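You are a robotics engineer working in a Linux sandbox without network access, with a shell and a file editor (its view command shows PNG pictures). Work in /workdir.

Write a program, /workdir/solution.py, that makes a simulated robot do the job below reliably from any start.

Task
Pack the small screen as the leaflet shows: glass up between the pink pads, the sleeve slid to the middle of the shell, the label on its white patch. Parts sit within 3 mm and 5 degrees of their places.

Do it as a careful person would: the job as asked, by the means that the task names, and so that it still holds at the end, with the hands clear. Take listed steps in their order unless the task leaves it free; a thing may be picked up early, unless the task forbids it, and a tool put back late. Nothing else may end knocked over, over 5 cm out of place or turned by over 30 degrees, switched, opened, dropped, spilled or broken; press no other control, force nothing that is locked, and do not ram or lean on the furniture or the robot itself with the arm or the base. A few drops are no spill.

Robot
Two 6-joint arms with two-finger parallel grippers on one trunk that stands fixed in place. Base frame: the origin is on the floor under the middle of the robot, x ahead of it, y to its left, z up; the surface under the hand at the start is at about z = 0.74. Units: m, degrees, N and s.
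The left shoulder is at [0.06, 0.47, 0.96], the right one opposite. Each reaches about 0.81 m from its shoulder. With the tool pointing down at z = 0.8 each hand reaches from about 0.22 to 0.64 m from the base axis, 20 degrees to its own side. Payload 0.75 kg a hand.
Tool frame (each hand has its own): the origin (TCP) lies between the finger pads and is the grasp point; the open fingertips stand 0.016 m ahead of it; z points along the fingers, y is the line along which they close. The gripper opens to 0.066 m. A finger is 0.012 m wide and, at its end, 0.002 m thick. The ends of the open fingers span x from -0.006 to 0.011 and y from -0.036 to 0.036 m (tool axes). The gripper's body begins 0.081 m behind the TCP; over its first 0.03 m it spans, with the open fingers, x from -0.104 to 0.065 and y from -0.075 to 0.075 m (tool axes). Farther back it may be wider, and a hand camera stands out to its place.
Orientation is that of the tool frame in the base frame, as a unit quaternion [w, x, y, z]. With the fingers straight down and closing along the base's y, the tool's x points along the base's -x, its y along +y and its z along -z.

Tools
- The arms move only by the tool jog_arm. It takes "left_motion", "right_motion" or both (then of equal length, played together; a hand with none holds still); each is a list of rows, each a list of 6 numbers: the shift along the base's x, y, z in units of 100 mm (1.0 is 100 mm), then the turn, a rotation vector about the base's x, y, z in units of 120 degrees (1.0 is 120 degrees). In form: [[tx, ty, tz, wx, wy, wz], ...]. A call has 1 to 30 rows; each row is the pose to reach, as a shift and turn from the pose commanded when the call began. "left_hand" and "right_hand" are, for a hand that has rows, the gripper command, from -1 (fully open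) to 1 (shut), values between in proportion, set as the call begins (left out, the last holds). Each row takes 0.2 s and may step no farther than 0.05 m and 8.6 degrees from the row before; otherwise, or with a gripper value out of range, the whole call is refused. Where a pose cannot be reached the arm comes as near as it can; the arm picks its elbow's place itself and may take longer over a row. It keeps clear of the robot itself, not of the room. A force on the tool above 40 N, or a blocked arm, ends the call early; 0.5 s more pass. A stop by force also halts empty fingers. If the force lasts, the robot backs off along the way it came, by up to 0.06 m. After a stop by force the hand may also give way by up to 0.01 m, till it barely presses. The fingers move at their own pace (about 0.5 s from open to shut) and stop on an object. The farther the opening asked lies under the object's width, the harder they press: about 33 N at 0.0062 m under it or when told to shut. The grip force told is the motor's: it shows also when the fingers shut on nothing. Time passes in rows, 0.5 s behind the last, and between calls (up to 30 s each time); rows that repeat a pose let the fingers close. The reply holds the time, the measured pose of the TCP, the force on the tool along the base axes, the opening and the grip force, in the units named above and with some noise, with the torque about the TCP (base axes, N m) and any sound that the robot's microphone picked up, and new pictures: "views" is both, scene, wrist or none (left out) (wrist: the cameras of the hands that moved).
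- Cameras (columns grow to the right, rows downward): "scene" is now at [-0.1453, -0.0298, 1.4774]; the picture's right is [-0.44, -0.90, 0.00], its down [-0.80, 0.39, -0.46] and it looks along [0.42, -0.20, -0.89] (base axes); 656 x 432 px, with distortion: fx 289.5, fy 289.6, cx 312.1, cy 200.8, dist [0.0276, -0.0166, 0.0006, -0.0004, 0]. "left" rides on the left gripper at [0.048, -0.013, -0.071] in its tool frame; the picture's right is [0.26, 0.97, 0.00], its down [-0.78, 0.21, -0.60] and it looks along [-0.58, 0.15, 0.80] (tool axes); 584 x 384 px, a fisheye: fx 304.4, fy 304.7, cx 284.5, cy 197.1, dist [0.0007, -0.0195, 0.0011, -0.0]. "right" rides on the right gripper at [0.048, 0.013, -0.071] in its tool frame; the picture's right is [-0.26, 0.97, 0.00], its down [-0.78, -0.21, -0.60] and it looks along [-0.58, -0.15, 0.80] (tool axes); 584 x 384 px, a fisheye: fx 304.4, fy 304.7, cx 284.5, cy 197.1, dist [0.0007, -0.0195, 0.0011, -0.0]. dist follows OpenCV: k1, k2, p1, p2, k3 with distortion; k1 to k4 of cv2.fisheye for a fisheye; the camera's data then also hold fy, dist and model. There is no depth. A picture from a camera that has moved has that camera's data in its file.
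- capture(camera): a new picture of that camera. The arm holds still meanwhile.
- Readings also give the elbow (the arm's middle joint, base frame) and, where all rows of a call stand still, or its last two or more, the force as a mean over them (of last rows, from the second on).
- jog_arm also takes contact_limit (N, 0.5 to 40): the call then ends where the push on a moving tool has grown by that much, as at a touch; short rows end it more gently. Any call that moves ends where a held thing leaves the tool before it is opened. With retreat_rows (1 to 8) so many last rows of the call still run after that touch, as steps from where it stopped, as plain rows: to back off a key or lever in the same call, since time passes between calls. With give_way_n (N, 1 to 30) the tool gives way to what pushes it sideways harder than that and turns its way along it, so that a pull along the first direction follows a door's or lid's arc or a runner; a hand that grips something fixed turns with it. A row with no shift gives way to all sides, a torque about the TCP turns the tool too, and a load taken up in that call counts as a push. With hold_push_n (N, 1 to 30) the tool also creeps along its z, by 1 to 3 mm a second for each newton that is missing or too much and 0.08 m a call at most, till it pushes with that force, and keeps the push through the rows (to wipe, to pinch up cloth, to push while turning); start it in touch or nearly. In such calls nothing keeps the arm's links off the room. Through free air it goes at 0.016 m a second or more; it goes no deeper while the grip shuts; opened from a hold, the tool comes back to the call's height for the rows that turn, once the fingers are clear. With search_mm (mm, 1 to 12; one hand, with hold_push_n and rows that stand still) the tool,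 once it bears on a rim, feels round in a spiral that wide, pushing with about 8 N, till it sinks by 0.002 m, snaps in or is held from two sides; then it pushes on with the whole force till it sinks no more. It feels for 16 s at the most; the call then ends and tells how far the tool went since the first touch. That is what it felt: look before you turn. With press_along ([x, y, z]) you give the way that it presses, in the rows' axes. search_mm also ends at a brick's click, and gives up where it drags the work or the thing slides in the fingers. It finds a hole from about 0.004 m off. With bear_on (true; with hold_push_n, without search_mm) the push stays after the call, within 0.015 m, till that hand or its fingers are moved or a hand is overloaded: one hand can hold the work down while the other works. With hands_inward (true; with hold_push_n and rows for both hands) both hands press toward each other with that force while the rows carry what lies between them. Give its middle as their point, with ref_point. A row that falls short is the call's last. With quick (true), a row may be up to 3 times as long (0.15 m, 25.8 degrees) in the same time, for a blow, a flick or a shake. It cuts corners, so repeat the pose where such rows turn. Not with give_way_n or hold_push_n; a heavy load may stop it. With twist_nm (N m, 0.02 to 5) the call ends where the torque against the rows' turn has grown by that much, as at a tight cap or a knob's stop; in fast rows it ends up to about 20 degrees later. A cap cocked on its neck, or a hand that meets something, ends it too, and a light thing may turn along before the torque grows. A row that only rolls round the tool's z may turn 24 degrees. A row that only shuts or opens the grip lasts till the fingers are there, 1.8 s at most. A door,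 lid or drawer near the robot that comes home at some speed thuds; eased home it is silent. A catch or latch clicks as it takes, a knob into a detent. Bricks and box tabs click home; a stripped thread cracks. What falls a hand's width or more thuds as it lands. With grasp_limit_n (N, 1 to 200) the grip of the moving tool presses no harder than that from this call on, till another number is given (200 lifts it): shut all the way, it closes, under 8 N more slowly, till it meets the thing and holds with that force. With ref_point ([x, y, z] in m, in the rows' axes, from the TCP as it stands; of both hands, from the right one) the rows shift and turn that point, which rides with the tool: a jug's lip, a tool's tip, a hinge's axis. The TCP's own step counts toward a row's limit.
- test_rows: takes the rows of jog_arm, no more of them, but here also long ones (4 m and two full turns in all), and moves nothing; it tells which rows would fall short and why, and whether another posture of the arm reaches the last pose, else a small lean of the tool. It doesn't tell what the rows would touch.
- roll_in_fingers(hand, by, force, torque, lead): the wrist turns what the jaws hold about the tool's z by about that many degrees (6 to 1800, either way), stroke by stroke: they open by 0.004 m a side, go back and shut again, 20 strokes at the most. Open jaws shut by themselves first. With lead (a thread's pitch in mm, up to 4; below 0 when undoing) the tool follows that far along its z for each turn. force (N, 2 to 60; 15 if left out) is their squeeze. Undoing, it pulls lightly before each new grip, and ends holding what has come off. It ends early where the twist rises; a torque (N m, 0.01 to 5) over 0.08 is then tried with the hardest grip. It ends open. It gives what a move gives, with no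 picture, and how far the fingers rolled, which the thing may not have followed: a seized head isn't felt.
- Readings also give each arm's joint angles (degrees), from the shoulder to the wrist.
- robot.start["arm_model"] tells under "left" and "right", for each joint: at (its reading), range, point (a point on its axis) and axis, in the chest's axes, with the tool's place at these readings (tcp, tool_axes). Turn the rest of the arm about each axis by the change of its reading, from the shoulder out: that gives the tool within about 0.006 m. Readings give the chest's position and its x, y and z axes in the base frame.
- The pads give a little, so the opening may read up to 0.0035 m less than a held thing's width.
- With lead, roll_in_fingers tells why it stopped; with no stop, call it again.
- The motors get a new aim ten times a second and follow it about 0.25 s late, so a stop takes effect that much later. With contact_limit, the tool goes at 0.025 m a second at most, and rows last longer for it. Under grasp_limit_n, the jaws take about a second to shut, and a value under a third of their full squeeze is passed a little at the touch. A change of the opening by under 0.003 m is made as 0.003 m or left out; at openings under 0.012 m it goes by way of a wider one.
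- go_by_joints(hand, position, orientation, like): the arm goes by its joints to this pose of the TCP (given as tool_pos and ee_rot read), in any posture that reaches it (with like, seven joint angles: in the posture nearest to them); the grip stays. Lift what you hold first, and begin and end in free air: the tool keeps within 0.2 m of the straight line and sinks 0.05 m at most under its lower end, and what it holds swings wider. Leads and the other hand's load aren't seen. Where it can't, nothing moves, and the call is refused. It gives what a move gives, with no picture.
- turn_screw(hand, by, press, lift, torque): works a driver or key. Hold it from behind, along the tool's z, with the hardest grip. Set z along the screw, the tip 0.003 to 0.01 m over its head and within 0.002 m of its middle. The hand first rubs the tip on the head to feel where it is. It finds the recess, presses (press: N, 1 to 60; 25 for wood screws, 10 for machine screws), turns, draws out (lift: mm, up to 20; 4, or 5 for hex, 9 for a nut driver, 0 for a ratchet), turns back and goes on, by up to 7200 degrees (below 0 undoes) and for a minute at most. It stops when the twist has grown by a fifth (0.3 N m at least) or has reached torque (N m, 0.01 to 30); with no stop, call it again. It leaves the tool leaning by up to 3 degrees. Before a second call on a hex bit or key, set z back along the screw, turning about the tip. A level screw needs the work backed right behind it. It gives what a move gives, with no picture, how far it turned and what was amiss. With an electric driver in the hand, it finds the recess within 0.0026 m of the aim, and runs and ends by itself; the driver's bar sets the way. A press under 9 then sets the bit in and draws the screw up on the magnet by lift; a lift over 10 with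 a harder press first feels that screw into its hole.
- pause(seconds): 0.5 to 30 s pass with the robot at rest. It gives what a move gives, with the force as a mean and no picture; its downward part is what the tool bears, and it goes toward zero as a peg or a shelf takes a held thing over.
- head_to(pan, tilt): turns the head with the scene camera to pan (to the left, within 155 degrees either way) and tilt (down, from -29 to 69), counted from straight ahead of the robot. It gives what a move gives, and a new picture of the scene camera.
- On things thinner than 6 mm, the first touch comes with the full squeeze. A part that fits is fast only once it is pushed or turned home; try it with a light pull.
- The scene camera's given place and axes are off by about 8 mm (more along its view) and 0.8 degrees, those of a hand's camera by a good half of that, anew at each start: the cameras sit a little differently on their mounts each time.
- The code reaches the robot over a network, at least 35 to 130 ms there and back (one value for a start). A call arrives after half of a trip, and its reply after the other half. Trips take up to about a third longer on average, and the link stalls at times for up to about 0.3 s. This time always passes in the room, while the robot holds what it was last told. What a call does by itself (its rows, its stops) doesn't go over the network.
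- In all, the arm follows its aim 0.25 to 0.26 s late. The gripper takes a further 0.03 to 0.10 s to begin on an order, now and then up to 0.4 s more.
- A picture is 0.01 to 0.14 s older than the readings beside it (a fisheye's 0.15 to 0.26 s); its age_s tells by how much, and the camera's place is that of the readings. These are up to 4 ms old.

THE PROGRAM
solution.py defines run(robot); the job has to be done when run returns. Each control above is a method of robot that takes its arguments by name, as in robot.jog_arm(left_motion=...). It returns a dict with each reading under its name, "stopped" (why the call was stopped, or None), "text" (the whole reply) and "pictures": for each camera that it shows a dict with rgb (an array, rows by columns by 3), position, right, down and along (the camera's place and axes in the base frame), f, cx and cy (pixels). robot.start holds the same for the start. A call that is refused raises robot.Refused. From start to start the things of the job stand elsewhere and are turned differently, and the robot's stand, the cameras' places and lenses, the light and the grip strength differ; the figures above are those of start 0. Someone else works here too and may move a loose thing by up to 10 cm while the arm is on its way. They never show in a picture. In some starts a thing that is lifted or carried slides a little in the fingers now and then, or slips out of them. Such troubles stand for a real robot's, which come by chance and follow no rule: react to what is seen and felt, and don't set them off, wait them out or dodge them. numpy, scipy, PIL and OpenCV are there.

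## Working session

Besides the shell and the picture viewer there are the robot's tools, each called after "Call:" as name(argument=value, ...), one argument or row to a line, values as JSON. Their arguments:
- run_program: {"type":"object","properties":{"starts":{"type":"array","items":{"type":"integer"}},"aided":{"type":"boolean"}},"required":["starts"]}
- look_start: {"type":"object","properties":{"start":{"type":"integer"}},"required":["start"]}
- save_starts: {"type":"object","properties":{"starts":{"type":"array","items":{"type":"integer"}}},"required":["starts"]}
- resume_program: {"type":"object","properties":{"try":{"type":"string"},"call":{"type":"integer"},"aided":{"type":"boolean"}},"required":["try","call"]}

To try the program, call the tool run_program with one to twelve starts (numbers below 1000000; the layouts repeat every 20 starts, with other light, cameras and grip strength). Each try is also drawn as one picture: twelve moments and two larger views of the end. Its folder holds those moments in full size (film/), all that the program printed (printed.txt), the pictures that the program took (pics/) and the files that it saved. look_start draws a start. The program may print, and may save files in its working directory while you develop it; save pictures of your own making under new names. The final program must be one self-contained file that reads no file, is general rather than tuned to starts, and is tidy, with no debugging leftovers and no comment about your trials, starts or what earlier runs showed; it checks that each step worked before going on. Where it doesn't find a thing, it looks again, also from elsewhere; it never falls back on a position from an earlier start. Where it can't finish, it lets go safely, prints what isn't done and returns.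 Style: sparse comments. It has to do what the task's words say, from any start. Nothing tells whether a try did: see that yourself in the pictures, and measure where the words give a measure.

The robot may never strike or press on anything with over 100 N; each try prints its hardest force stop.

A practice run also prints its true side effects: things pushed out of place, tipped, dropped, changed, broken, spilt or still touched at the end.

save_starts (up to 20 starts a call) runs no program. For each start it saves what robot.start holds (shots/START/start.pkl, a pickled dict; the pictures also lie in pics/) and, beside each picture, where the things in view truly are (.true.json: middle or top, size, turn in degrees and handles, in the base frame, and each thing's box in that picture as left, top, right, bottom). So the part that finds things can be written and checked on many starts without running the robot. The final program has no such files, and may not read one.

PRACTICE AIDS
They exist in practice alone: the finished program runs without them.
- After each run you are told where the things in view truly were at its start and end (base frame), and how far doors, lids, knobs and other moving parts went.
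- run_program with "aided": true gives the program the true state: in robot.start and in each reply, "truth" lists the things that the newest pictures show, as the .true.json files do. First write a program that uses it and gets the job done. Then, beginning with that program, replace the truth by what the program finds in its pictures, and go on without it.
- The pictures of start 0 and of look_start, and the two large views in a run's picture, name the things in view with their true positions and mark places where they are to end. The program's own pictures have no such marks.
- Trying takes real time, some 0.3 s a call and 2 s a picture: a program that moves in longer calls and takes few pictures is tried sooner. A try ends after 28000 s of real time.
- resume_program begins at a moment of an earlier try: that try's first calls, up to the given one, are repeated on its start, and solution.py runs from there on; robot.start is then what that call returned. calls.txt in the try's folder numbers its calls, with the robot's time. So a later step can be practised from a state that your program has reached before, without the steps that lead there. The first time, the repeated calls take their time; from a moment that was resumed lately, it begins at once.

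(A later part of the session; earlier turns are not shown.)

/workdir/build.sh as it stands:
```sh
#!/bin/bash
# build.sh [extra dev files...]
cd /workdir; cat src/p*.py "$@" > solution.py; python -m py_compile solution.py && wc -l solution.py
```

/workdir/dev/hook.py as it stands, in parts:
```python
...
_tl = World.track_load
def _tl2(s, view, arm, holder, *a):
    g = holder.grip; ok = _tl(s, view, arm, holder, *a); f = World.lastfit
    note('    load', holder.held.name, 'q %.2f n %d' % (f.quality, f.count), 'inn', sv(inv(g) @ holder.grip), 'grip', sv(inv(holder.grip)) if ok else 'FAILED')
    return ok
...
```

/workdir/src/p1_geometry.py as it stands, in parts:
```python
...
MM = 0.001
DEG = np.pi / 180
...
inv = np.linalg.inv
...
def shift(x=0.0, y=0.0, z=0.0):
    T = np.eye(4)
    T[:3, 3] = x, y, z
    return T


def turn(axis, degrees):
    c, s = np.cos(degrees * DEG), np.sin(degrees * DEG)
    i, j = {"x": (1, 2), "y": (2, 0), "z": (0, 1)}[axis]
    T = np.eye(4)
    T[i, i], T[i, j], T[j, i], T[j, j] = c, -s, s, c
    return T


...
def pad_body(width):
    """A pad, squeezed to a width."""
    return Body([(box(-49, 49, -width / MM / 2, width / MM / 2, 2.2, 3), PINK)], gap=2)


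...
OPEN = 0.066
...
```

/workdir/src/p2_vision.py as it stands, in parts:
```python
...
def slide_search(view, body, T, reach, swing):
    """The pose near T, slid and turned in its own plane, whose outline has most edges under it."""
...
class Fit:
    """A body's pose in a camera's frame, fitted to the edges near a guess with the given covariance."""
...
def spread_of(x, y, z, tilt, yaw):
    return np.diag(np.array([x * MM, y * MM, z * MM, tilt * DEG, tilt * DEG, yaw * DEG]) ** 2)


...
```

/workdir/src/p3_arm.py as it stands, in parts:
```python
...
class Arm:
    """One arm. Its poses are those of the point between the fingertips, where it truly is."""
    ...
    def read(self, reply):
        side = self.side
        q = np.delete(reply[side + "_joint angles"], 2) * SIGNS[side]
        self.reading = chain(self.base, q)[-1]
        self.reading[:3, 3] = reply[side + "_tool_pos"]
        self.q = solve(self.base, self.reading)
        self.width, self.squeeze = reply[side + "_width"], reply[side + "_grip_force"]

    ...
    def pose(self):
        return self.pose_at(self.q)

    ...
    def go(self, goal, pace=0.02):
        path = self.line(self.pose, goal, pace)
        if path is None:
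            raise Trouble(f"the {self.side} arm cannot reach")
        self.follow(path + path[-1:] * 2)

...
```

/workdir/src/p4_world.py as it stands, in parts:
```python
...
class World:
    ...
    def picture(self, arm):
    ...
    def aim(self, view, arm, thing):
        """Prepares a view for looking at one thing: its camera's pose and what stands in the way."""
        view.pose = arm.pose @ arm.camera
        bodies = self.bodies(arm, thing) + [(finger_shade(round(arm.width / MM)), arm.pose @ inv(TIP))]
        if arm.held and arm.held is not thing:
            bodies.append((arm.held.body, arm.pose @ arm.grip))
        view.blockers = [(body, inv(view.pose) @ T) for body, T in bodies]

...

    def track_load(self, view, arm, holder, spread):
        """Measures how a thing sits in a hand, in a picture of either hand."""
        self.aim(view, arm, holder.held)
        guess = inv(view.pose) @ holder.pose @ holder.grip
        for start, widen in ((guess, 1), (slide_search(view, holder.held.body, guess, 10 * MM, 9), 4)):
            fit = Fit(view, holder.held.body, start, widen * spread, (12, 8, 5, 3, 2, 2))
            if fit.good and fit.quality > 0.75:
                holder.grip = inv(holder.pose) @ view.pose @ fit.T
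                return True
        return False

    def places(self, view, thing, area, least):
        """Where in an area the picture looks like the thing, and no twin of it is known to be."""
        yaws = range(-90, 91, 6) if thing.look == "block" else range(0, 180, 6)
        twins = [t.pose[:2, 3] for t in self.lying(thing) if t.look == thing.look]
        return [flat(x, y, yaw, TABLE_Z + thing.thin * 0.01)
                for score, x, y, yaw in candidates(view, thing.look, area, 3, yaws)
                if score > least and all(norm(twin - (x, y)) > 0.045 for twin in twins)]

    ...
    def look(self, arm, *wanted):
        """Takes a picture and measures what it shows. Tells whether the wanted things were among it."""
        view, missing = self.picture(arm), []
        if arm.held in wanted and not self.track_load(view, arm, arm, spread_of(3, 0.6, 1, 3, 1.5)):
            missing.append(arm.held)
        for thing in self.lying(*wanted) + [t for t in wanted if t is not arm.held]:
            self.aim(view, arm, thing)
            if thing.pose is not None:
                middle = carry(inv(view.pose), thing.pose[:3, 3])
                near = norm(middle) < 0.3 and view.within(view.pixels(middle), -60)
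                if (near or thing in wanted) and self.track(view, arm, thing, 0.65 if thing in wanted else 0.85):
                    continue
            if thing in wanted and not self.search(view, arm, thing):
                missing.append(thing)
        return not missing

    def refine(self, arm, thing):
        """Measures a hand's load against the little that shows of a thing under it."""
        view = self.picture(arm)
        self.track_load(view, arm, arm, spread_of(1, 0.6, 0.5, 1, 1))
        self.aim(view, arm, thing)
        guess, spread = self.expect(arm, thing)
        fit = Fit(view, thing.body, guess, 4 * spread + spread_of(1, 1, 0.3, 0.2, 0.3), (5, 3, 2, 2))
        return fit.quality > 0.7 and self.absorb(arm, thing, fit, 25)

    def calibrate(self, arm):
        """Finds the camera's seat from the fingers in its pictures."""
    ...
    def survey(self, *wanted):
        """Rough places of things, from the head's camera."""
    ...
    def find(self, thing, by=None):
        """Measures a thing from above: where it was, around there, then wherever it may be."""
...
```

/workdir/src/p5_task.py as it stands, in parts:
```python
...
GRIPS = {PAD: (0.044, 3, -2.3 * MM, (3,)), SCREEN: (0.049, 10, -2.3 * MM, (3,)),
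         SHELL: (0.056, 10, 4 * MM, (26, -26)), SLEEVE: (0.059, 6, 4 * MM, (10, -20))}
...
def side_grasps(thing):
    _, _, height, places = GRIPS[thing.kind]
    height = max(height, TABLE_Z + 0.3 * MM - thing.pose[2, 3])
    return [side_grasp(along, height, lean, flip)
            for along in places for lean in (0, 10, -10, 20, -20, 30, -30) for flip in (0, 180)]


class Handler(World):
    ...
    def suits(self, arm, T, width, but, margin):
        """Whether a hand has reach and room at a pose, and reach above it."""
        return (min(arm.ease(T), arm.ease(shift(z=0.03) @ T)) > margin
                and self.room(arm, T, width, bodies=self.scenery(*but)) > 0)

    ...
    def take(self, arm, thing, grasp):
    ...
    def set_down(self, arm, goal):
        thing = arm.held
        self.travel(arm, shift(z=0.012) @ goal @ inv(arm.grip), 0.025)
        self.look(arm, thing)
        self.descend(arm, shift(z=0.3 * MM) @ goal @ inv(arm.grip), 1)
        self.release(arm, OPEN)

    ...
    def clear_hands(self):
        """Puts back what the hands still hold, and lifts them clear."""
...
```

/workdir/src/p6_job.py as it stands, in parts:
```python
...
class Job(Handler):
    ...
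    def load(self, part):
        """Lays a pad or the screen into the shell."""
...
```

View /workdir/v/a.png

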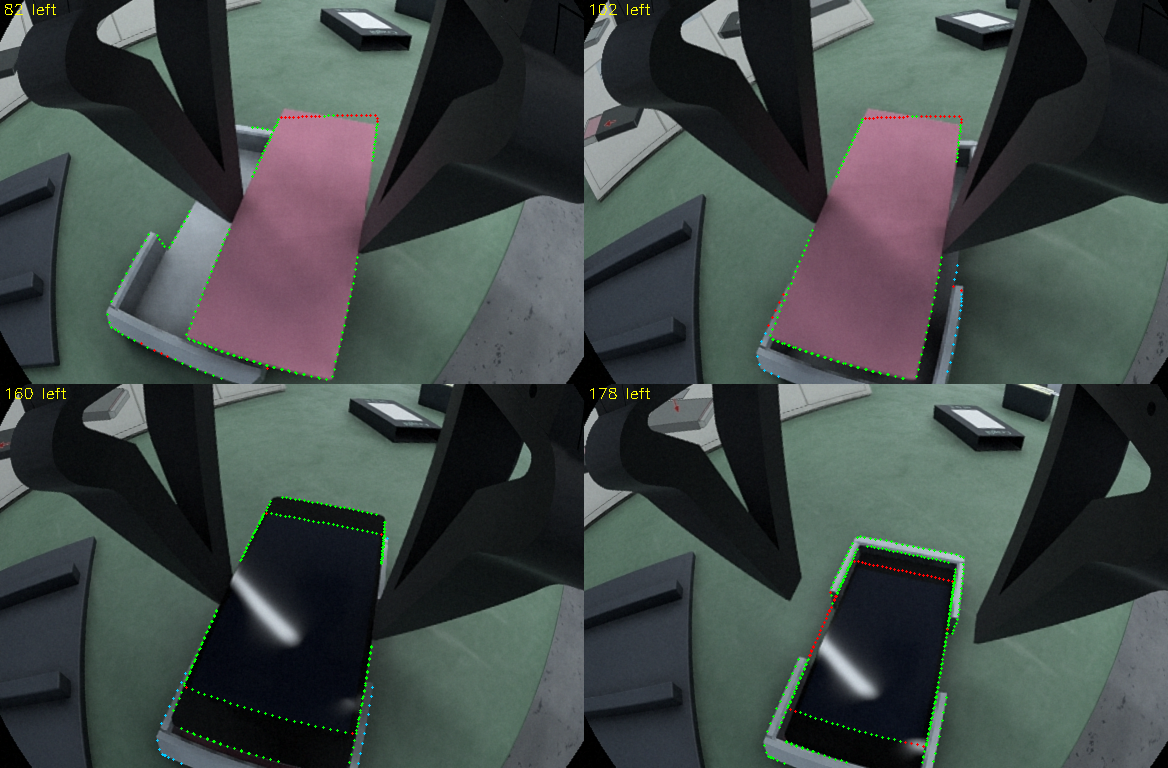

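```bash
cd /workdir; python - <<'E'
exec(open('/workdir/dev/sub.py').read()) if False else None
open('/workdir/dev/sub.py','w').write('''def sub(p,*pairs):
    p='/workdir/src/'+p; s=open(p).read()
    for a,b in pairs:
        assert a in s,(p,a)
        s=s.replace(a,b)
    open(p,'w').write(s)
def between(p,a,b):
    s=open('/workdir/src/'+p).read(); i=s.index(a); return s[i:s.index(b,i)]
''')
exec(open('/workdir/dev/sub.py').read())
sub('p4_world.py',(between('p4_world.py','    def track_load','    def places'),'''    def track_load(self, view, arm):
        """Measures how a thing sits between the fingers, where it may have slid and swung."""
        self.aim(view, arm, arm.held)
        body, guess = arm.held.body, inv(view.pose) @ arm.pose @ arm.grip
        spread = np.diag(np.r_[np.array([3, 0.6, 3]) * MM, np.array([1, 4, 1]) * DEG] ** 2)
        fits = []
        for drop, swing in itertools.product((0, 4), (0, 8, -8, 16, -16)):
            start = guess @ shift(z=-drop * MM) @ turn("y", swing)
            fits.append(Fit(view, body, slide_search(view, body, start, 10 * MM, 0) if swing else start, spread,
                            (12, 8, 5, 3, 2, 2)))
            if fits[-1].good and fits[-1].quality > 0.92:
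                break
        fit = max(fits, key=lambda f: f.good * f.quality)
        if fit.good:
            arm.grip = inv(arm.pose) @ view.pose @ fit.T
        return fit.good

'''),("self.track_load(view, arm, arm, spread_of(3, 0.6, 1, 3, 1.5))","self.track_load(view, arm)"),("self.track_load(view, arm, arm, spread_of(1, 0.6, 0.5, 1, 1))","self.track_load(view, arm)"))
s=open('dev/hook.py').read()
s=s.replace("def _tl2(s, view, arm, holder, *a):\n    g = holder.grip; ok = _tl(s, view, arm, holder, *a)","def _tl2(s, view, holder):\n    g = holder.grip; ok = _tl(s, view, holder)")
open('dev/hook.py','w').write(s)
E
cat > dev/x5.py <<'E'


def run(robot):
    w=Job(robot); a=w.left
    w.calibrate(a); w.survey(w.rest,w.block,*w.parts,w.shell,w.sleeve); w.find(w.rest)
    def cycle(p,force,depth):
        GRIPS[p.kind]=(GRIPS[p.kind][0],force,-depth*MM,(3,))
        w.find(p); g=[g for g in side_grasps(p) if w.suits(a,p.pose@g,OPEN,(p,),1)][0]
        w.take(a,p,g); home=p.pose; out=['%s F%d d%.0f: w %.1f'%(p.name[:6],force,depth,a.width*1000)]
        def m(tag):
            ok=w.track_load(w.picture(a),a); t=inv(a.grip); e=Rotation.from_matrix(a.grip[:3,:3]@g[:3,:3]).as_euler('xyz',degrees=True)
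            out.append('%s %.1f,%.1f/%.0f%s'%(tag,t[0,3]*1000,t[2,3]*1000,e[1],'' if ok else '?'))
        try:
            out.append('plan %.1f'%(inv(a.grip)[2,3]*1000)); m('shut')
            a.go(shift(z=0.004)@a.pose,0.006); m('up4')
            a.go(shift(z=0.012)@a.pose,0.02); m('up16')
            P=a.pose; robot.pause(seconds=3); m('wait')
            a.go(shift(0.02,0,0)@P@turn('z',50),0.025); m('out')
            a.go(P,0.025); m('back')
            w.set_down(a,home)
        finally: print(' '.join(out))
    for p,f,d in ((w.parts[0],3,2.3),(w.parts[1],10,2.3),(w.parts[0],8,5),(w.parts[1],20,5),(w.parts[0],3,5),(w.parts[1],10,5),(w.parts[0],8,2.3)):
        try: w.clear_hands(); cycle(p,f,d)
        except Exception as e: print('  !',e)
E
./build.sh dev/x5.py dev/hook.py
```

```text
1365 solution.py
```

Call:
run_program(
  starts=[12,2,4],
)

```text
start 12: the program ran to its end; ended at 328 s after 245 calls; force stops 0; side effects: none; picture: runs/024_start12/film.png
truly, at the start (base frame, m): moulded screen shell middle [0.382, -0.034, 0.747], turned 167.0 degrees; foam pad middle [0.336, 0.126, 0.756], turned 3.0 degrees; small phone screen middle [0.33, 0.221, 0.756], turned 3.0 degrees; foam pad middle [0.325, 0.316, 0.756], turned 3.0 degrees; card sleeve middle [0.43, -0.217, 0.749], turned -169.0 degrees; sleeve label middle [0.53, -0.309, 0.785], turned -34.0 degrees; label block middle [0.552, -0.324, 0.762], turned -124.0 degrees; ribbed pad rest middle [0.33, 0.221, 0.747], turned -87.0 degrees; sleeve leaflet middle [0.631, 0.078, 0.873], turned -70.0 degrees
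truly, at the end (base frame, m): moulded screen shell middle [0.382, -0.034, 0.747], turned 167.0 degrees; foam pad middle [0.34, 0.122, 0.756], turned 9.0 degrees; small phone screen middle [0.334, 0.22, 0.756], turned 3.0 degrees; foam pad middle [0.325, 0.316, 0.756], turned 3.0 degrees; card sleeve middle [0.43, -0.217, 0.749], turned -169.0 degrees; sleeve label middle [0.53, -0.309, 0.785], turned -34.0 degrees; ribbed pad rest middle [0.33, 0.221, 0.747], turned -87.0 degrees; sleeve leaflet middle [0.631, 0.078, 0.873], turned -70.0 degrees; label block middle [0.552, -0.324, 0.762], turned -124.0 degrees
first  F3 d2: w 44.5 plan -1.8 shut -1.8,-1.0/-1 up4 -1.6,-0.4/-2 up16 -1.7,-0.4/-2 wait -1.7,-0.4/-2 out -1.6,-0.5/-2 back -1.6,-0.5/-2
screen F10 d2: w 48.4 plan -1.8 shut -0.9,-2.2/0 up4 -0.9,-2.2/0 up16 -0.9,-2.2/0 wait -0.9,-2.2/0 out -0.9,-2.2/0 back -0.9,-2.2/0
first  F8 d5: w 43.0 plan -4.0 shut -1.9,-4.2/0 up4 -1.6,-0.4/-5 up16 -1.5,-0.2/-5 wait -1.6,-0.2/-5 out -1.7,-0.7/-4 back -1.3,5.6/-4
screen F20 d5: w 48.1 plan -5.0 shut -0.5,-5.2/0 up4 -0.5,-5.2/0 up16 -0.5,-5.2/0 wait -0.5,-5.2/0 out -0.6,-0.5/1 back -0.5,-0.4/1
first  F3 d5: w 43.7 plan -4.8 shut -1.4,-4.7/-0 up4 -1.5,-4.6/-0 up16 -1.5,-4.6/-0 wait -1.5,-4.6/-0 out -1.4,-4.6/-0 back -1.5,-4.6/-0
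screen F10 d5: w 48.4 plan -5.2 shut -2.0,-5.7/0 up4 -2.0,-5.7/0 up16 -2.0,-5.7/0 wait -2.0,-5.7/0 out -2.0,-5.7/0 back -2.0,-5.7/0
first  F8 d2: w 43.3 plan -2.1 shut -2.2,-1.8/-1 up4 -13.6,6.3/0 up16 -13.3,6.0/0 wait -2.1,6.0/0 out -1.5,5.0/-6 back -1.4,5.0/-6
  ! the left arm was stopped: stopped in row 4 (left hand): the held thing left the tool; the commanded pose is now the measured one

start 2: the program ran to its end; ended at 448 s after 242 calls; force stops 0; side effects: none; picture: runs/024_start2/film.png
truly, at the start (base frame, m): moulded screen shell middle [0.364, -0.063, 0.747], turned -175.0 degrees; foam pad middle [0.393, 0.128, 0.756], turned -22.0 degrees; small phone screen middle [0.427, 0.216, 0.756], turned -22.0 degrees; foam pad middle [0.462, 0.305, 0.756], turned -22.0 degrees; card sleeve middle [0.43, -0.239, 0.749], turned -26.0 degrees; sleeve label middle [0.416, -0.428, 0.785], turned 11.0 degrees; label block middle [0.442, -0.423, 0.762], turned -79.0 degrees; ribbed pad rest middle [0.427, 0.216, 0.747], turned -112.0 degrees; sleeve leaflet middle [0.689, -0.028, 0.873], turned -86.0 degrees
truly, at the end (base frame, m): moulded screen shell middle [0.364, -0.063, 0.747], turned -175.0 degrees; foam pad middle [0.412, 0.122, 0.756], turned 131.0 degrees; small phone screen middle [0.428, 0.216, 0.756], turned -22.0 degrees; foam pad middle [0.462, 0.305, 0.756], turned -22.0 degrees; card sleeve middle [0.43, -0.239, 0.749], turned -26.0 degrees; sleeve label middle [0.416, -0.428, 0.785], turned 11.0 degrees; ribbed pad rest middle [0.427, 0.216, 0.747], turned -112.0 degrees; label block middle [0.442, -0.423, 0.762], turned -79.0 degrees; sleeve leaflet middle [0.689, -0.028, 0.873], turned -86.0 degrees
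first  F3 d2: w 44.0 plan -1.7 shut -5.8,-1.9/-0 up4 -5.8,-2.0/-0 up16 -5.7,-2.0/-0 wait -5.7,-2.0/-0 out -5.7,-2.1/-0 back -5.6,0.8/3
screen F10 d2: w 48.3 plan -1.9 shut -4.0,-2.4/0 up4 -4.0,-2.4/0 up16 -4.0,-2.4/0 wait -4.0,-2.4/0 out -4.0,-2.4/0 back -4.0,-2.4/0
first  F8 d5: w 43.5 plan -4.6 shut -6.0,-4.2/-1 up4 -6.3,-1.4/-4 up16 -6.3,-1.5/-4 wait -6.3,-1.5/-4 out -6.1,0.7/-3
  ! the left arm was stopped: stopped in row 20 (left hand): the held thing left the tool; the commanded pose is now the measured one
  ! the screen is not between the fingers
  ! list index out of range
  ! the screen is not between the fingers
  ! the first pad is not between the fingers

start 4: the program ran to its end; ended at 332 s after 245 calls; force stops 0; side effects: none; picture: runs/024_start4/film.png
truly, at the start (base frame, m): moulded screen shell middle [0.437, -0.071, 0.747], turned -48.0 degrees; foam pad middle [0.436, 0.07, 0.756], turned 12.0 degrees; small phone screen middle [0.416, 0.162, 0.756], turned 12.0 degrees; foam pad middle [0.395, 0.255, 0.756], turned 12.0 degrees; card sleeve middle [0.284, -0.12, 0.749], turned -118.0 degrees; sleeve label middle [0.31, -0.373, 0.785], turned -10.0 degrees; label block middle [0.337, -0.378, 0.762], turned -100.0 degrees; ribbed pad rest middle [0.416, 0.162, 0.747], turned -78.0 degrees; sleeve leaflet middle [0.672, -0.158, 0.873], turned -77.0 degrees
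truly, at the end (base frame, m): moulded screen shell middle [0.437, -0.071, 0.747], turned -48.0 degrees; foam pad middle [0.439, 0.06, 0.756], turned 12.0 degrees; small phone screen middle [0.419, 0.161, 0.756], turned 13.0 degrees; foam pad middle [0.396, 0.255, 0.756], turned 12.0 degrees; card sleeve middle [0.284, -0.12, 0.749], turned -118.0 degrees; sleeve label middle [0.31, -0.373, 0.785], turned -10.0 degrees; ribbed pad rest middle [0.416, 0.162, 0.747], turned -78.0 degrees; label block middle [0.337, -0.378, 0.762], turned -100.0 degrees; sleeve leaflet middle [0.672, -0.158, 0.873], turned -77.0 degrees
first  F3 d2: w 43.9 plan -2.6 shut -1.1,-2.5/0 up4 -1.1,-2.4/-0 up16 -1.1,-2.4/-0 wait -1.1,-2.4/-0 out -1.1,-2.5/-0 back -1.1,-2.4/-0
screen F10 d2: w 48.4 plan -1.6 shut -1.8,-1.7/0 up4 -1.8,-1.7/0 up16 -1.7,-1.7/0 wait -1.7,-1.6/0 out -1.7,-1.7/0 back -1.7,-1.7/0
first  F8 d5: w 43.9 plan -4.9 shut -2.7,-4.9/-0 up4 -3.4,0.9/-7 up16 -3.4,4.5/-0 wait -3.4,4.4/-0 out -3.4,1.0/-7 back -3.4,4.4/-0
screen F20 d5: w 48.1 plan -4.5 shut -2.2,-4.6/0 up4 -2.2,-4.6/0 up16 -2.1,-4.7/0 wait -2.1,-4.6/0 out -2.1,-4.8/0 back -2.2,-4.5/0
first  F3 d5: w 45.0 plan -4.5 shut -3.5,-4.3/-0 up4 -4.1,1.9/-6 up16 -4.1,1.6/-5 wait -4.1,1.6/-5 out -4.1,1.3/-5 back -4.1,1.6/-5
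screen F10 d5: w 48.4 plan -5.7 shut -1.6,-6.1/0 up4 -1.6,-6.1/0 up16 -1.6,-6.1/0 wait -1.5,-6.1/0 out -1.5,-6.2/0 back -1.5,-6.1/0
first  F8 d2: w 44.1 plan -5.8 shut -3.5,-5.4/-0 up4 -4.4,0.2/-6 up16 -4.4,0.7/-6 wait -4.4,0.5/-6 out -4.4,0.3/-6 back -4.4,0.6/-6
```

```bash
cd /workdir; cat > dev/x5.py <<'E'


def run(robot):
    w=Job(robot); a=w.left
    w.calibrate(a); w.survey(w.rest,w.block,*w.parts,w.shell,w.sleeve); w.find(w.rest)
    plain=Arm.open_to; mode=[0,0]
    def opener(s,width,force=None):
        plain(s,*(mode if force else (width,)))
    Arm.open_to=opener
    def cycle(p,width,force):
        mode[:]=width*MM,force
        GRIPS[p.kind]=(0.045,3,-4.5*MM,(3,))
        w.find(p); g=[g for g in side_grasps(p) if w.suits(a,p.pose@g,OPEN,(p,),1)][0]
        w.take(a,p,g); home=p.pose; out=['ask %d F%g:'%(width,force)]
        def m(tag):
            p.body=pad_body(a.width); ok=w.track_load(w.picture(a),a); t=inv(a.grip); e=Rotation.from_matrix(a.grip[:3,:3]@g[:3,:3]).as_euler('xyz',degrees=True)
            out.append('%s %.1f/%.0f%s (%.1f %.1fN)'%(tag,t[2,3]*1000,e[1],'' if ok else '?',a.width*1000,a.squeeze))
        try:
            m('shut'); a.go(shift(z=0.016)@a.pose,0.02); m('up')
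            P=a.pose; a.go(shift(0.02,0,0)@P@turn('z',40),0.025); a.go(P,0.025); m('back')
            w.set_down(a,home)
        finally: print(' '.join(out))
    for i,(width,f) in enumerate(((47,200),(46,200),(45,200),(44,200),(0,1),(42,200),(46,200),(45,200),(44,200),(0,1.5))):
        try: w.clear_hands(); cycle(w.parts[2*(i%2)],width,f)
        except Exception as e: print('  !',e)
E
./build.sh dev/x5.py dev/hook.py
```

```text
1366 solution.py
```

Call:
run_program(
  starts=[12,4],
)

```text
start 12: the program ran to its end; ended at 475 s after 398 calls; force stops 0; side effects: none; picture: runs/025_start12/film.png
truly, at the start (base frame, m): moulded screen shell middle [0.382, -0.034, 0.747], turned 167.0 degrees; foam pad middle [0.336, 0.126, 0.756], turned 3.0 degrees; small phone screen middle [0.33, 0.221, 0.756], turned 3.0 degrees; foam pad middle [0.325, 0.316, 0.756], turned 3.0 degrees; card sleeve middle [0.43, -0.217, 0.749], turned -169.0 degrees; sleeve label middle [0.53, -0.309, 0.785], turned -34.0 degrees; label block middle [0.552, -0.324, 0.762], turned -124.0 degrees; ribbed pad rest middle [0.33, 0.221, 0.747], turned -87.0 degrees; sleeve leaflet middle [0.631, 0.078, 0.873], turned -70.0 degrees
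truly, at the end (base frame, m): moulded screen shell middle [0.382, -0.034, 0.747], turned 167.0 degrees; foam pad middle [0.362, 0.111, 0.756], turned -30.0 degrees; small phone screen middle [0.331, 0.22, 0.756], turned 3.0 degrees; foam pad middle [0.337, 0.308, 0.756], turned 7.0 degrees; card sleeve middle [0.43, -0.217, 0.749], turned -169.0 degrees; sleeve label middle [0.53, -0.309, 0.785], turned -34.0 degrees; ribbed pad rest middle [0.331, 0.219, 0.747], turned -87.0 degrees; label block middle [0.552, -0.324, 0.762], turned -124.0 degrees; sleeve leaflet middle [0.631, 0.078, 0.873], turned -70.0 degrees
  ! the left arm was stopped: stopped in row 4 (left hand): the held thing left the tool; the commanded pose is now the measured one
  ! the left arm was stopped: stopped in row 4 (left hand): the held thing left the tool; the commanded pose is now the measured one
  ! the left arm was stopped: stopped in row 4 (left hand): the held thing left the tool; the commanded pose is now the measured one
  ! the left arm was stopped: stopped in row 3 (left hand): the held thing left the tool; the commanded pose is now the measured one
ask 0 F1: shut -3.8/2 (44.9 1.5N) up -3.8/2 (44.9 1.3N)
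  ! the left arm was stopped: stopped in row 10 (left hand): the held thing left the tool; the commanded pose is now the measured one
  ! the left arm was stopped: stopped in row 4 (left hand): the held thing left the tool; the commanded pose is now the measured one
  ! the left arm was stopped: stopped in row 4 (left hand): the held thing left the tool; the commanded pose is now the measured one
  ! the left arm was stopped: stopped in row 3 (left hand): the held thing left the tool; the commanded pose is now the measured one
  ! the left arm was stopped: stopped in row 4 (left hand): the held thing left the tool; the commanded pose is now the measured one
ask 0 F1.5: shut 0.6/-0 (44.9 2.1N) up 0.7/-0 (44.9 1.9N) back 0.7/-0 (44.9 2.1N)

start 4: the program ran to its end; ended at 373 s after 308 calls; force stops 0; side effects: none; picture: runs/025_start4/film.png
truly, at the start (base frame, m): moulded screen shell middle [0.437, -0.071, 0.747], turned -48.0 degrees; foam pad middle [0.436, 0.07, 0.756], turned 12.0 degrees; small phone screen middle [0.416, 0.162, 0.756], turned 12.0 degrees; foam pad middle [0.395, 0.255, 0.756], turned 12.0 degrees; card sleeve middle [0.284, -0.12, 0.749], turned -118.0 degrees; sleeve label middle [0.31, -0.373, 0.785], turned -10.0 degrees; label block middle [0.337, -0.378, 0.762], turned -100.0 degrees; ribbed pad rest middle [0.416, 0.162, 0.747], turned -78.0 degrees; sleeve leaflet middle [0.672, -0.158, 0.873], turned -77.0 degrees
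truly, at the end (base frame, m): moulded screen shell middle [0.437, -0.071, 0.747], turned -48.0 degrees; foam pad middle [0.445, 0.044, 0.756], turned 10.0 degrees; small phone screen middle [0.416, 0.162, 0.756], turned 12.0 degrees; foam pad middle [0.409, 0.231, 0.756], turned 14.0 degrees; card sleeve middle [0.284, -0.12, 0.749], turned -118.0 degrees; sleeve label middle [0.31, -0.373, 0.785], turned -10.0 degrees; ribbed pad rest middle [0.416, 0.162, 0.747], turned -78.0 degrees; label block middle [0.337, -0.378, 0.762], turned -100.0 degrees; sleeve leaflet middle [0.672, -0.158, 0.873], turned -77.0 degrees
ask 47 F200: shut -3.9/0 (45.9 1.3N) up -4.0/0 (45.9 1.4N) back -4.0/0 (45.9 1.8N)
  ! the left arm was stopped: stopped in row 3 (left hand): the held thing left the tool; the commanded pose is now the measured one
  ! the left arm was stopped: stopped in row 4 (left hand): the held thing left the tool; the commanded pose is now the measured one
  ! the left arm was stopped: stopped in row 3 (left hand): the held thing left the tool; the commanded pose is now the measured one
  ! the first pad is not between the fingers
  ! the left arm was stopped: stopped in row 5 (left hand): the held thing left the tool; the commanded pose is now the measured one
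  ! the left arm was stopped: stopped in row 4 (left hand): the held thing left the tool; the commanded pose is now the measured one
  ! the left arm was stopped: stopped in row 4 (left hand): the held thing left the tool; the commanded pose is now the measured one
  ! the left arm was stopped: stopped in row 3 (left hand): the held thing left the tool; the commanded pose is now the measured one
  ! the left arm was stopped: stopped in row 8 (left hand): the held thing left the tool; the commanded pose is now the measured one
```

```bash
cd /workdir; for r in 025_start12 025_start4; do grep -E 'open l [0-9.]* -> 4|load ' runs/$r/notes.txt | sed -E 's/ +/ /g' | cut -c1-130 | head -22; echo; done; cd dev; python - <<'E'
import pickle
L=[l for l in pickle.load(open('/workdir/runs/025_start4/log.pkl','rb')) if l[0] not in('dev','fit')]
k=0
for n,(name,a,r) in enumerate(L):
    if r.get('stopped'):
        k+=1
        if k<3:
            for m in range(n-2,n+1): print(m,L[m][0],{x:y for x,y in L[m][1].items() if 'motion' not in x},L[m][2].get('left_width'),L[m][2].get('left_grip_force'),L[m][2].get('left_tool_pos'))
            print(r['text'][:200])
E
```

```text
[4] open l 45.0 -> 45.0 f 0.0 moved [-0.43 0.1 -0.09]
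[165] open l 0.0 -> 44.9 f 1.5 moved [ 1.53 -1.04 0.66]
[166] load first pad q 1.00 n 108 inn (-0.3 0.1 0.3 | -0.0 -0.2 0.0) grip (2.4 -0.1 -3.8 | -178.9 1.6 180.0)
[168] load first pad q 1.00 n 108 inn (-0.0 -0.0 0.0 | 0.0 0.0 -0.0) grip (2.4 -0.1 -3.8 | -178.9 1.6 -180.0)
[371] open l 0.0 -> 44.9 f 2.1 moved [ 2.96 -2.51 5.36]
[372] load second pad q 1.00 n 126 inn (-1.7 0.2 0.9 | 1.0 0.1 4.5) grip (-2.3 0.0 0.6 | 177.5 -0.4 179.5)
[374] load second pad q 1.00 n 128 inn (-0.1 -0.0 -0.1 | 0.4 -0.1 -0.2) grip (-2.2 0.0 0.7 | 178.0 -0.4 179.7)
[377] load second pad q 1.00 n 128 inn (0.0 -0.0 -0.0 | 0.0 -0.0 -0.0) grip (-2.2 0.0 0.7 | 178.0 -0.4 179.8)
[380] load second pad q 1.00 n 128 inn (-0.0 0.0 0.0 | 0.0 -0.0 0.0) grip (-2.2 0.0 0.7 | 178.0 -0.5 179.7)

[4] open l 45.0 -> 45.0 f 0.1 moved [0.17 0.1 0.01]
[24] open l 47.0 -> 45.9 f 1.3 moved [ 0.84 -1.1 -0.07]
[25] load first pad q 1.00 n 124 inn (0.8 -0.0 -0.1 | 0.0 -0.0 0.1) grip (-0.6 0.0 -3.9 | -179.6 0.4 179.9)
[27] load first pad q 1.00 n 124 inn (-0.0 -0.0 0.0 | -0.0 0.0 -0.0) grip (-0.6 0.0 -4.0 | -179.6 0.4 180.0)
[30] load first pad q 1.00 n 124 inn (-0.0 -0.0 0.0 | -0.2 0.0 0.0) grip (-0.6 0.1 -4.0 | -179.8 0.4 180.0)
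[32] load first pad q 1.00 n 124 inn (0.0 -0.0 -0.0 | 0.1 -0.0 -0.0) grip (-0.6 0.1 -4.0 | -179.7 0.4 180.0)

48 jog_arm {} 0.0658 0.1 [0.4372, 0.0736, 0.7684]
49 jog_arm {} 0.0658 0.0 [0.4371, 0.0734, 0.7678]
50 jog_arm {'left_hand': -0.3939393939393938, 'grasp_limit_n': 200} 0.0445 1.6 [0.4381, 0.0728, 0.7678]
t: 67.6
left_tool_pos: [0.4381, 0.0728, 0.7678]
left_ee_rot: [-0.028, -0.114, 0.993, -0.004]
left_ft_force: [-0.9, 1.4, 0.5]
left_mean force: [1.72, -1.6, 0.66]
left_torque: [-0.06, -0.01, 0.03]
left_
91 jog_arm {} 0.0655 0.0 [0.3974, 0.2501, 0.7676]
92 jog_arm {} 0.0655 0.0 [0.3965, 0.2502, 0.7673]
93 jog_arm {'left_hand': -0.36363636363636354, 'grasp_limit_n': 200} 0.043 1.9 [0.3973, 0.2479, 0.7737]
t: 117.9
left_tool_pos: [0.3973, 0.2479, 0.7737]
left_ee_rot: [-0.052, -0.128, 0.99, -0.001]
left_ft_force: [0.3, 0.1, -1.9]
left_mean force: [-0.43, -0.03, -2.12]
left_torque: [0.03, -0.02, 0.04]
lef
```

```bash
cd /workdir; ls; wc -l src/*.py dev/*.py; cat build.sh; cat src/p1_geometry.py
```

```text
__pycache__
build.sh
dev
pics
runs
shots
solution.py
src
start0
tab.py
v
   196 src/p1_geometry.py
   280 src/p2_vision.py
   195 src/p3_arm.py
   309 src/p4_world.py
   107 src/p5_task.py
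   182 src/p6_job.py
    24 dev/a1.py
    55 dev/base.py
    22 dev/c1.py
     9 dev/c2.py
    20 dev/c3.py
    44 dev/cal.py
     6 dev/d1.py
    14 dev/d2.py
     6 dev/d3.py
    12 dev/f1.py
    64 dev/f2.py
    18 dev/fake.py
    20 dev/g1.py
    14 dev/h1.py
    72 dev/hook.py
    14 dev/j2.py
    31 dev/j3.py
    19 dev/jl.py
    22 dev/k1.py
    16 dev/k2.py
     9 dev/k3.py
    18 dev/lib.py
    14 dev/mont.py
    22 dev/o1.py
    27 dev/o2.py
    10 dev/plot.py
    14 dev/r1.py
    14 dev/r2.py
    14 dev/r3.py
    26 dev/replay.py
    11 dev/s1.py
    22 dev/show.py
     8 dev/sub.py
    15 dev/t1.py
    32 dev/vis0.py
    88 dev/vis1.py
    15 dev/x1.py
    44 dev/x2.py
     7 dev/x3.py
    21 dev/x4.py
    25 dev/x5.py
     9 dev/z1.py
     7 dev/z2.py
    24 dev/z3.py
  2267 total
#!/bin/bash
# build.sh [extra dev files...]
cd /workdir; cat src/p*.py "$@" > solution.py; python -m py_compile solution.py && wc -l solution.py
"""Packs the small screen: pad, screen and pad into the shell, the sleeve over it, the label on top.

Parts are located by fitting their outlines to the hand cameras' pictures. The same fits calibrate
the arms' joint offsets, and the fingers in view calibrate the cameras' mounts.
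"""
import functools
import itertools

import cv2
import numpy as np
from scipy.spatial import ConvexHull
from scipy.spatial.transform import Rotation

MM = 0.001
DEG = np.pi / 180
TABLE_Z = 0.74
inv = np.linalg.inv
norm = np.linalg.norm


class Trouble(Exception):
    """A step that cannot go on as planned."""


# ---------------------------------------------------------------- geometry

def shift(x=0.0, y=0.0, z=0.0):
    T = np.eye(4)
    T[:3, 3] = x, y, z
    return T


def turn(axis, degrees):
    c, s = np.cos(degrees * DEG), np.sin(degrees * DEG)
    i, j = {"x": (1, 2), "y": (2, 0), "z": (0, 1)}[axis]
    T = np.eye(4)
    T[i, i], T[i, j], T[j, i], T[j, j] = c, -s, s, c
    return T


HALF_TURN = turn("z", 180)


def flat(x, y, yaw, z=TABLE_Z):
    return shift(x, y, z) @ turn("z", yaw)


def yaw_of(T):
    return np.arctan2(T[1, 0], T[0, 0]) / DEG


def tilt_of(T):
    return np.arccos(np.clip(T[2, 2], -1, 1)) / DEG


def wrap(angle, period=360):
    return (angle + period / 2) % period - period / 2


def from_twist(x):
    T = shift(*x[:3])
    T[:3, :3] = cv2.Rodrigues(np.array(x[3:], float))[0]
    return T


def to_twist(T):
    return np.r_[T[:3, 3], Rotation.from_matrix(T[:3, :3]).as_rotvec()]


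def blend(A, B, f):
    return A @ from_twist(f * to_twist(inv(A) @ B))


def carry(T, points):
    return np.asarray(points) @ T[:3, :3].T + T[:3, 3]


def unit(v):
    return v / (norm(v, axis=-1, keepdims=True) + 1e-12)


def slopes(f, size, step=1e-6):
    """Value and Jacobian of f at zero."""
    value = f(np.zeros(size))
    return value, np.array([(f(step * d) - value) / step for d in np.eye(size)]).T


def box(x0, x1, y0, y1, z0, z1):
    return np.array(list(itertools.product((x0, x1), (y0, y1), (z0, z1))), float)


def rounded(half_x, half_y, radius, z0, z1):
    cut = radius * 0.6
    return np.vstack([box(-half_x, half_x, cut - half_y, half_y - cut, z0, z1),
                      box(cut - half_x, half_x - cut, -half_y, half_y, z0, z1)])


class Body:
    """Convex pieces (corners in mm, each with a colour) and points along their edges."""

    def __init__(self, pieces, gap=3):
        self.planes, points, tangents = [], [], []
        self.colours = np.array([colour for _, colour in pieces] + [GROUND])
        self.corners = np.vstack([corners for corners, _ in pieces]) * MM
        for corners, _ in pieces:
            hull = ConvexHull(corners)
            planes = np.unique(hull.equations.round(6), axis=0)
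            self.planes.append(planes * [1, 1, 1, MM])
            touch = np.abs(corners @ planes[:, :3].T + planes[:, 3]) < 0.01
            for i, j in itertools.combinations(hull.vertices, 2):
                edge = corners[j] - corners[i]
                if (touch[i] & touch[j]).sum() > 1 and norm(edge) > 4.5:
                    n = int(np.ceil(norm(edge) / gap))
                    points += [corners[i] + edge * (k + 0.5) / n for k in range(n)]
                    tangents += [unit(edge)] * n
        self.points, self.tangents = np.array(points) * MM, np.array(tangents)

    def cast(self, T, rays):
        """Depth and colour where the rays of a camera meet the body, which it sees at T."""
        eye, rays = inv(T)[:3, 3], rays @ T[:3, :3]
        depths = []
        for planes in self.planes:
            rate = rays @ planes[:, :3].T + 1e-12
            t = -(planes[:, :3] @ eye + planes[:, 3]) / rate
            enter, leave = np.where(rate < 0, t, 0).max(1), np.where(rate > 0, t, FAR).min(1)
            depths.append(np.where(enter < leave, enter, FAR + 1))
        depths = np.array(depths + [np.full(len(rays), FAR)])
        return depths.min(0), self.colours[depths.argmin(0)]

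    def distance(self, T, points):
        """A lower bound of the distance of the points from the body at T."""
        local = carry(inv(T), points)
        return np.min([(local @ p[:, :3].T + p[:, 3]).max(-1) for p in self.planes], axis=0)


# ---------------------------------------------------------------- the things, each with its origin under its middle

FAR = 9.0
GROUND, GREY, PINK, DARK, BLACK, NAVY, LINER, WHITE, FILLING = range(9)
FLOOR, PAD_H, SCREEN_H, SHELL_H, SLEEVE_H, RIB_H, BLOCK_H = np.array([2, 4, 3.6, 14, 17.2, 14, 45.2]) * MM
SHELL_HALF, SLEEVE_HALF, LABEL_HALF, LABEL_OUT = np.array([56.8, 48, 25, 27]) * MM


def shell_body(level):
    """The shell, filled up to a level."""
    pieces = [(box(-16.9, 16.9, -24.3, 24.3, 0, 1.7), GREY)]
    if level > FLOOR:
        pieces.append((box(-49.9, 49.9, -25.3, 25.3, 1.6, level / MM), FILLING))
    nose = np.vstack([box(49.8, 52.6, -28.13, 28.13, 0, 14), box(56.85, 56.85, -25.7, 25.7, 4, 11.7)[:4]])
    for end in (1, -1):
        pieces += [(nose * [end, 1, 1], GREY), (box(16.9, 49.8, -25.2, 25.2, 0, 1.7) * [end, 1, 1], GREY)]
        pieces += [(box(16.9, 49.8, 25.2, 28.13, 0, 14) * [end, side, 1], GREY) for side in (1, -1)]
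    return Body(pieces)


def pad_body(width):
    """A pad, squeezed to a width."""
    return Body([(box(-49, 49, -width / MM / 2, width / MM / 2, 2.2, 3), PINK)], gap=2)


SHELL = shell_body(FLOOR)
# The pads' and the screen's edges are rounded, so their outlines lie a little below their tops.
PAD = pad_body(0.049)
SCREEN = Body([(rounded(49, 24.4, 5, 2.3, 2.6), BLACK), (box(-37.25, 37.25, -24.42, 24.42, 2.28, 2.62), NAVY)], gap=2)
SLEEVE = Body([(box(-48, 48, -29.85, 29.85, 0, 17), DARK), (box(-28.9, 28.9, -18.1, 18.1, 16, 17.02), WHITE)])
REST = Body([(box(-65.2, 65.2, -145, 145, 0, 3.5), DARK)]
            + [(box(x - 3.5, x + 3.5, -139.5, 139.5, 3.5, 14), DARK) for x in (-27, 27)], gap=5)
BLOCK_PIECES = [(np.vstack([rounded(34.7, 34.7, 2.8, 1.6, 43), box(-32, 32, -32, 32, 0, 45)]), DARK),
                (box(-33, 32.8, -30, 30, 44, 45.1), LINER)]
BLOCK = Body(BLOCK_PIECES + [(box(-52, -2, -13, 13, 45.05, 45.3), WHITE)])
LABEL = Body([(box(-25, 25, -13, 13, 0, 0.2), WHITE)], gap=1.5)
LEAFLET = Body([(np.vstack([box(0, 200, -215, 215, 0, 1), box(135, 160, -215, 215, 268, 269)]), WHITE)], gap=50)
TRUNK = Body([(box(-300, 165, -630, 630, 755, 835), DARK)]
             + [(box(-30, 135, y - 75, y + 75, 835, 915), DARK) for y in (-470, 470)], gap=500)

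TIP = shift(3.5 * MM, 0, 15.7 * MM)
OPEN = 0.066


@functools.lru_cache(None)
def hand_body(opening):
    """The gripper about its fingertips, for an opening in mm."""
    tip = np.vstack([box(-2, 9, 0, 2, 16, 16)[::2], box(-24, 24, 0, 22, -42, -42)[::2]])
    pieces = [piece + [0, opening / 2, 0] for piece in (tip, box(-25, 30, 0, 26, -78, -36))]
    pieces += [piece * [1, -1, 1] for piece in pieces]
    pieces += [box(-23, 23, -76, 76, -102, -76), box(-36, 28, -32, 32, -225, -100),
               box(-110, -36, -25, 25, -132, -93), box(22, 65, -27, 27, -90, -62)]
    return Body([(piece - TIP[:3, 3] / MM, DARK) for piece in pieces], gap=14)


@functools.lru_cache(None)
def finger_shade(opening):
    """What the fingers may hide from their own camera."""
    tip = np.vstack([box(-3, 10, -0.7, 3, 17, 17)[::2], box(-27, 28, 0, 30, -50, -50)[::2], [[20, 23, -30]]])
    pieces = [piece + [0, opening / 2, 0] for piece in (tip, box(-20, 30, 0, 42, -80, -32))]
    return Body([(piece * [1, side, 1], DARK) for piece in pieces for side in (1, -1)], gap=100)
```

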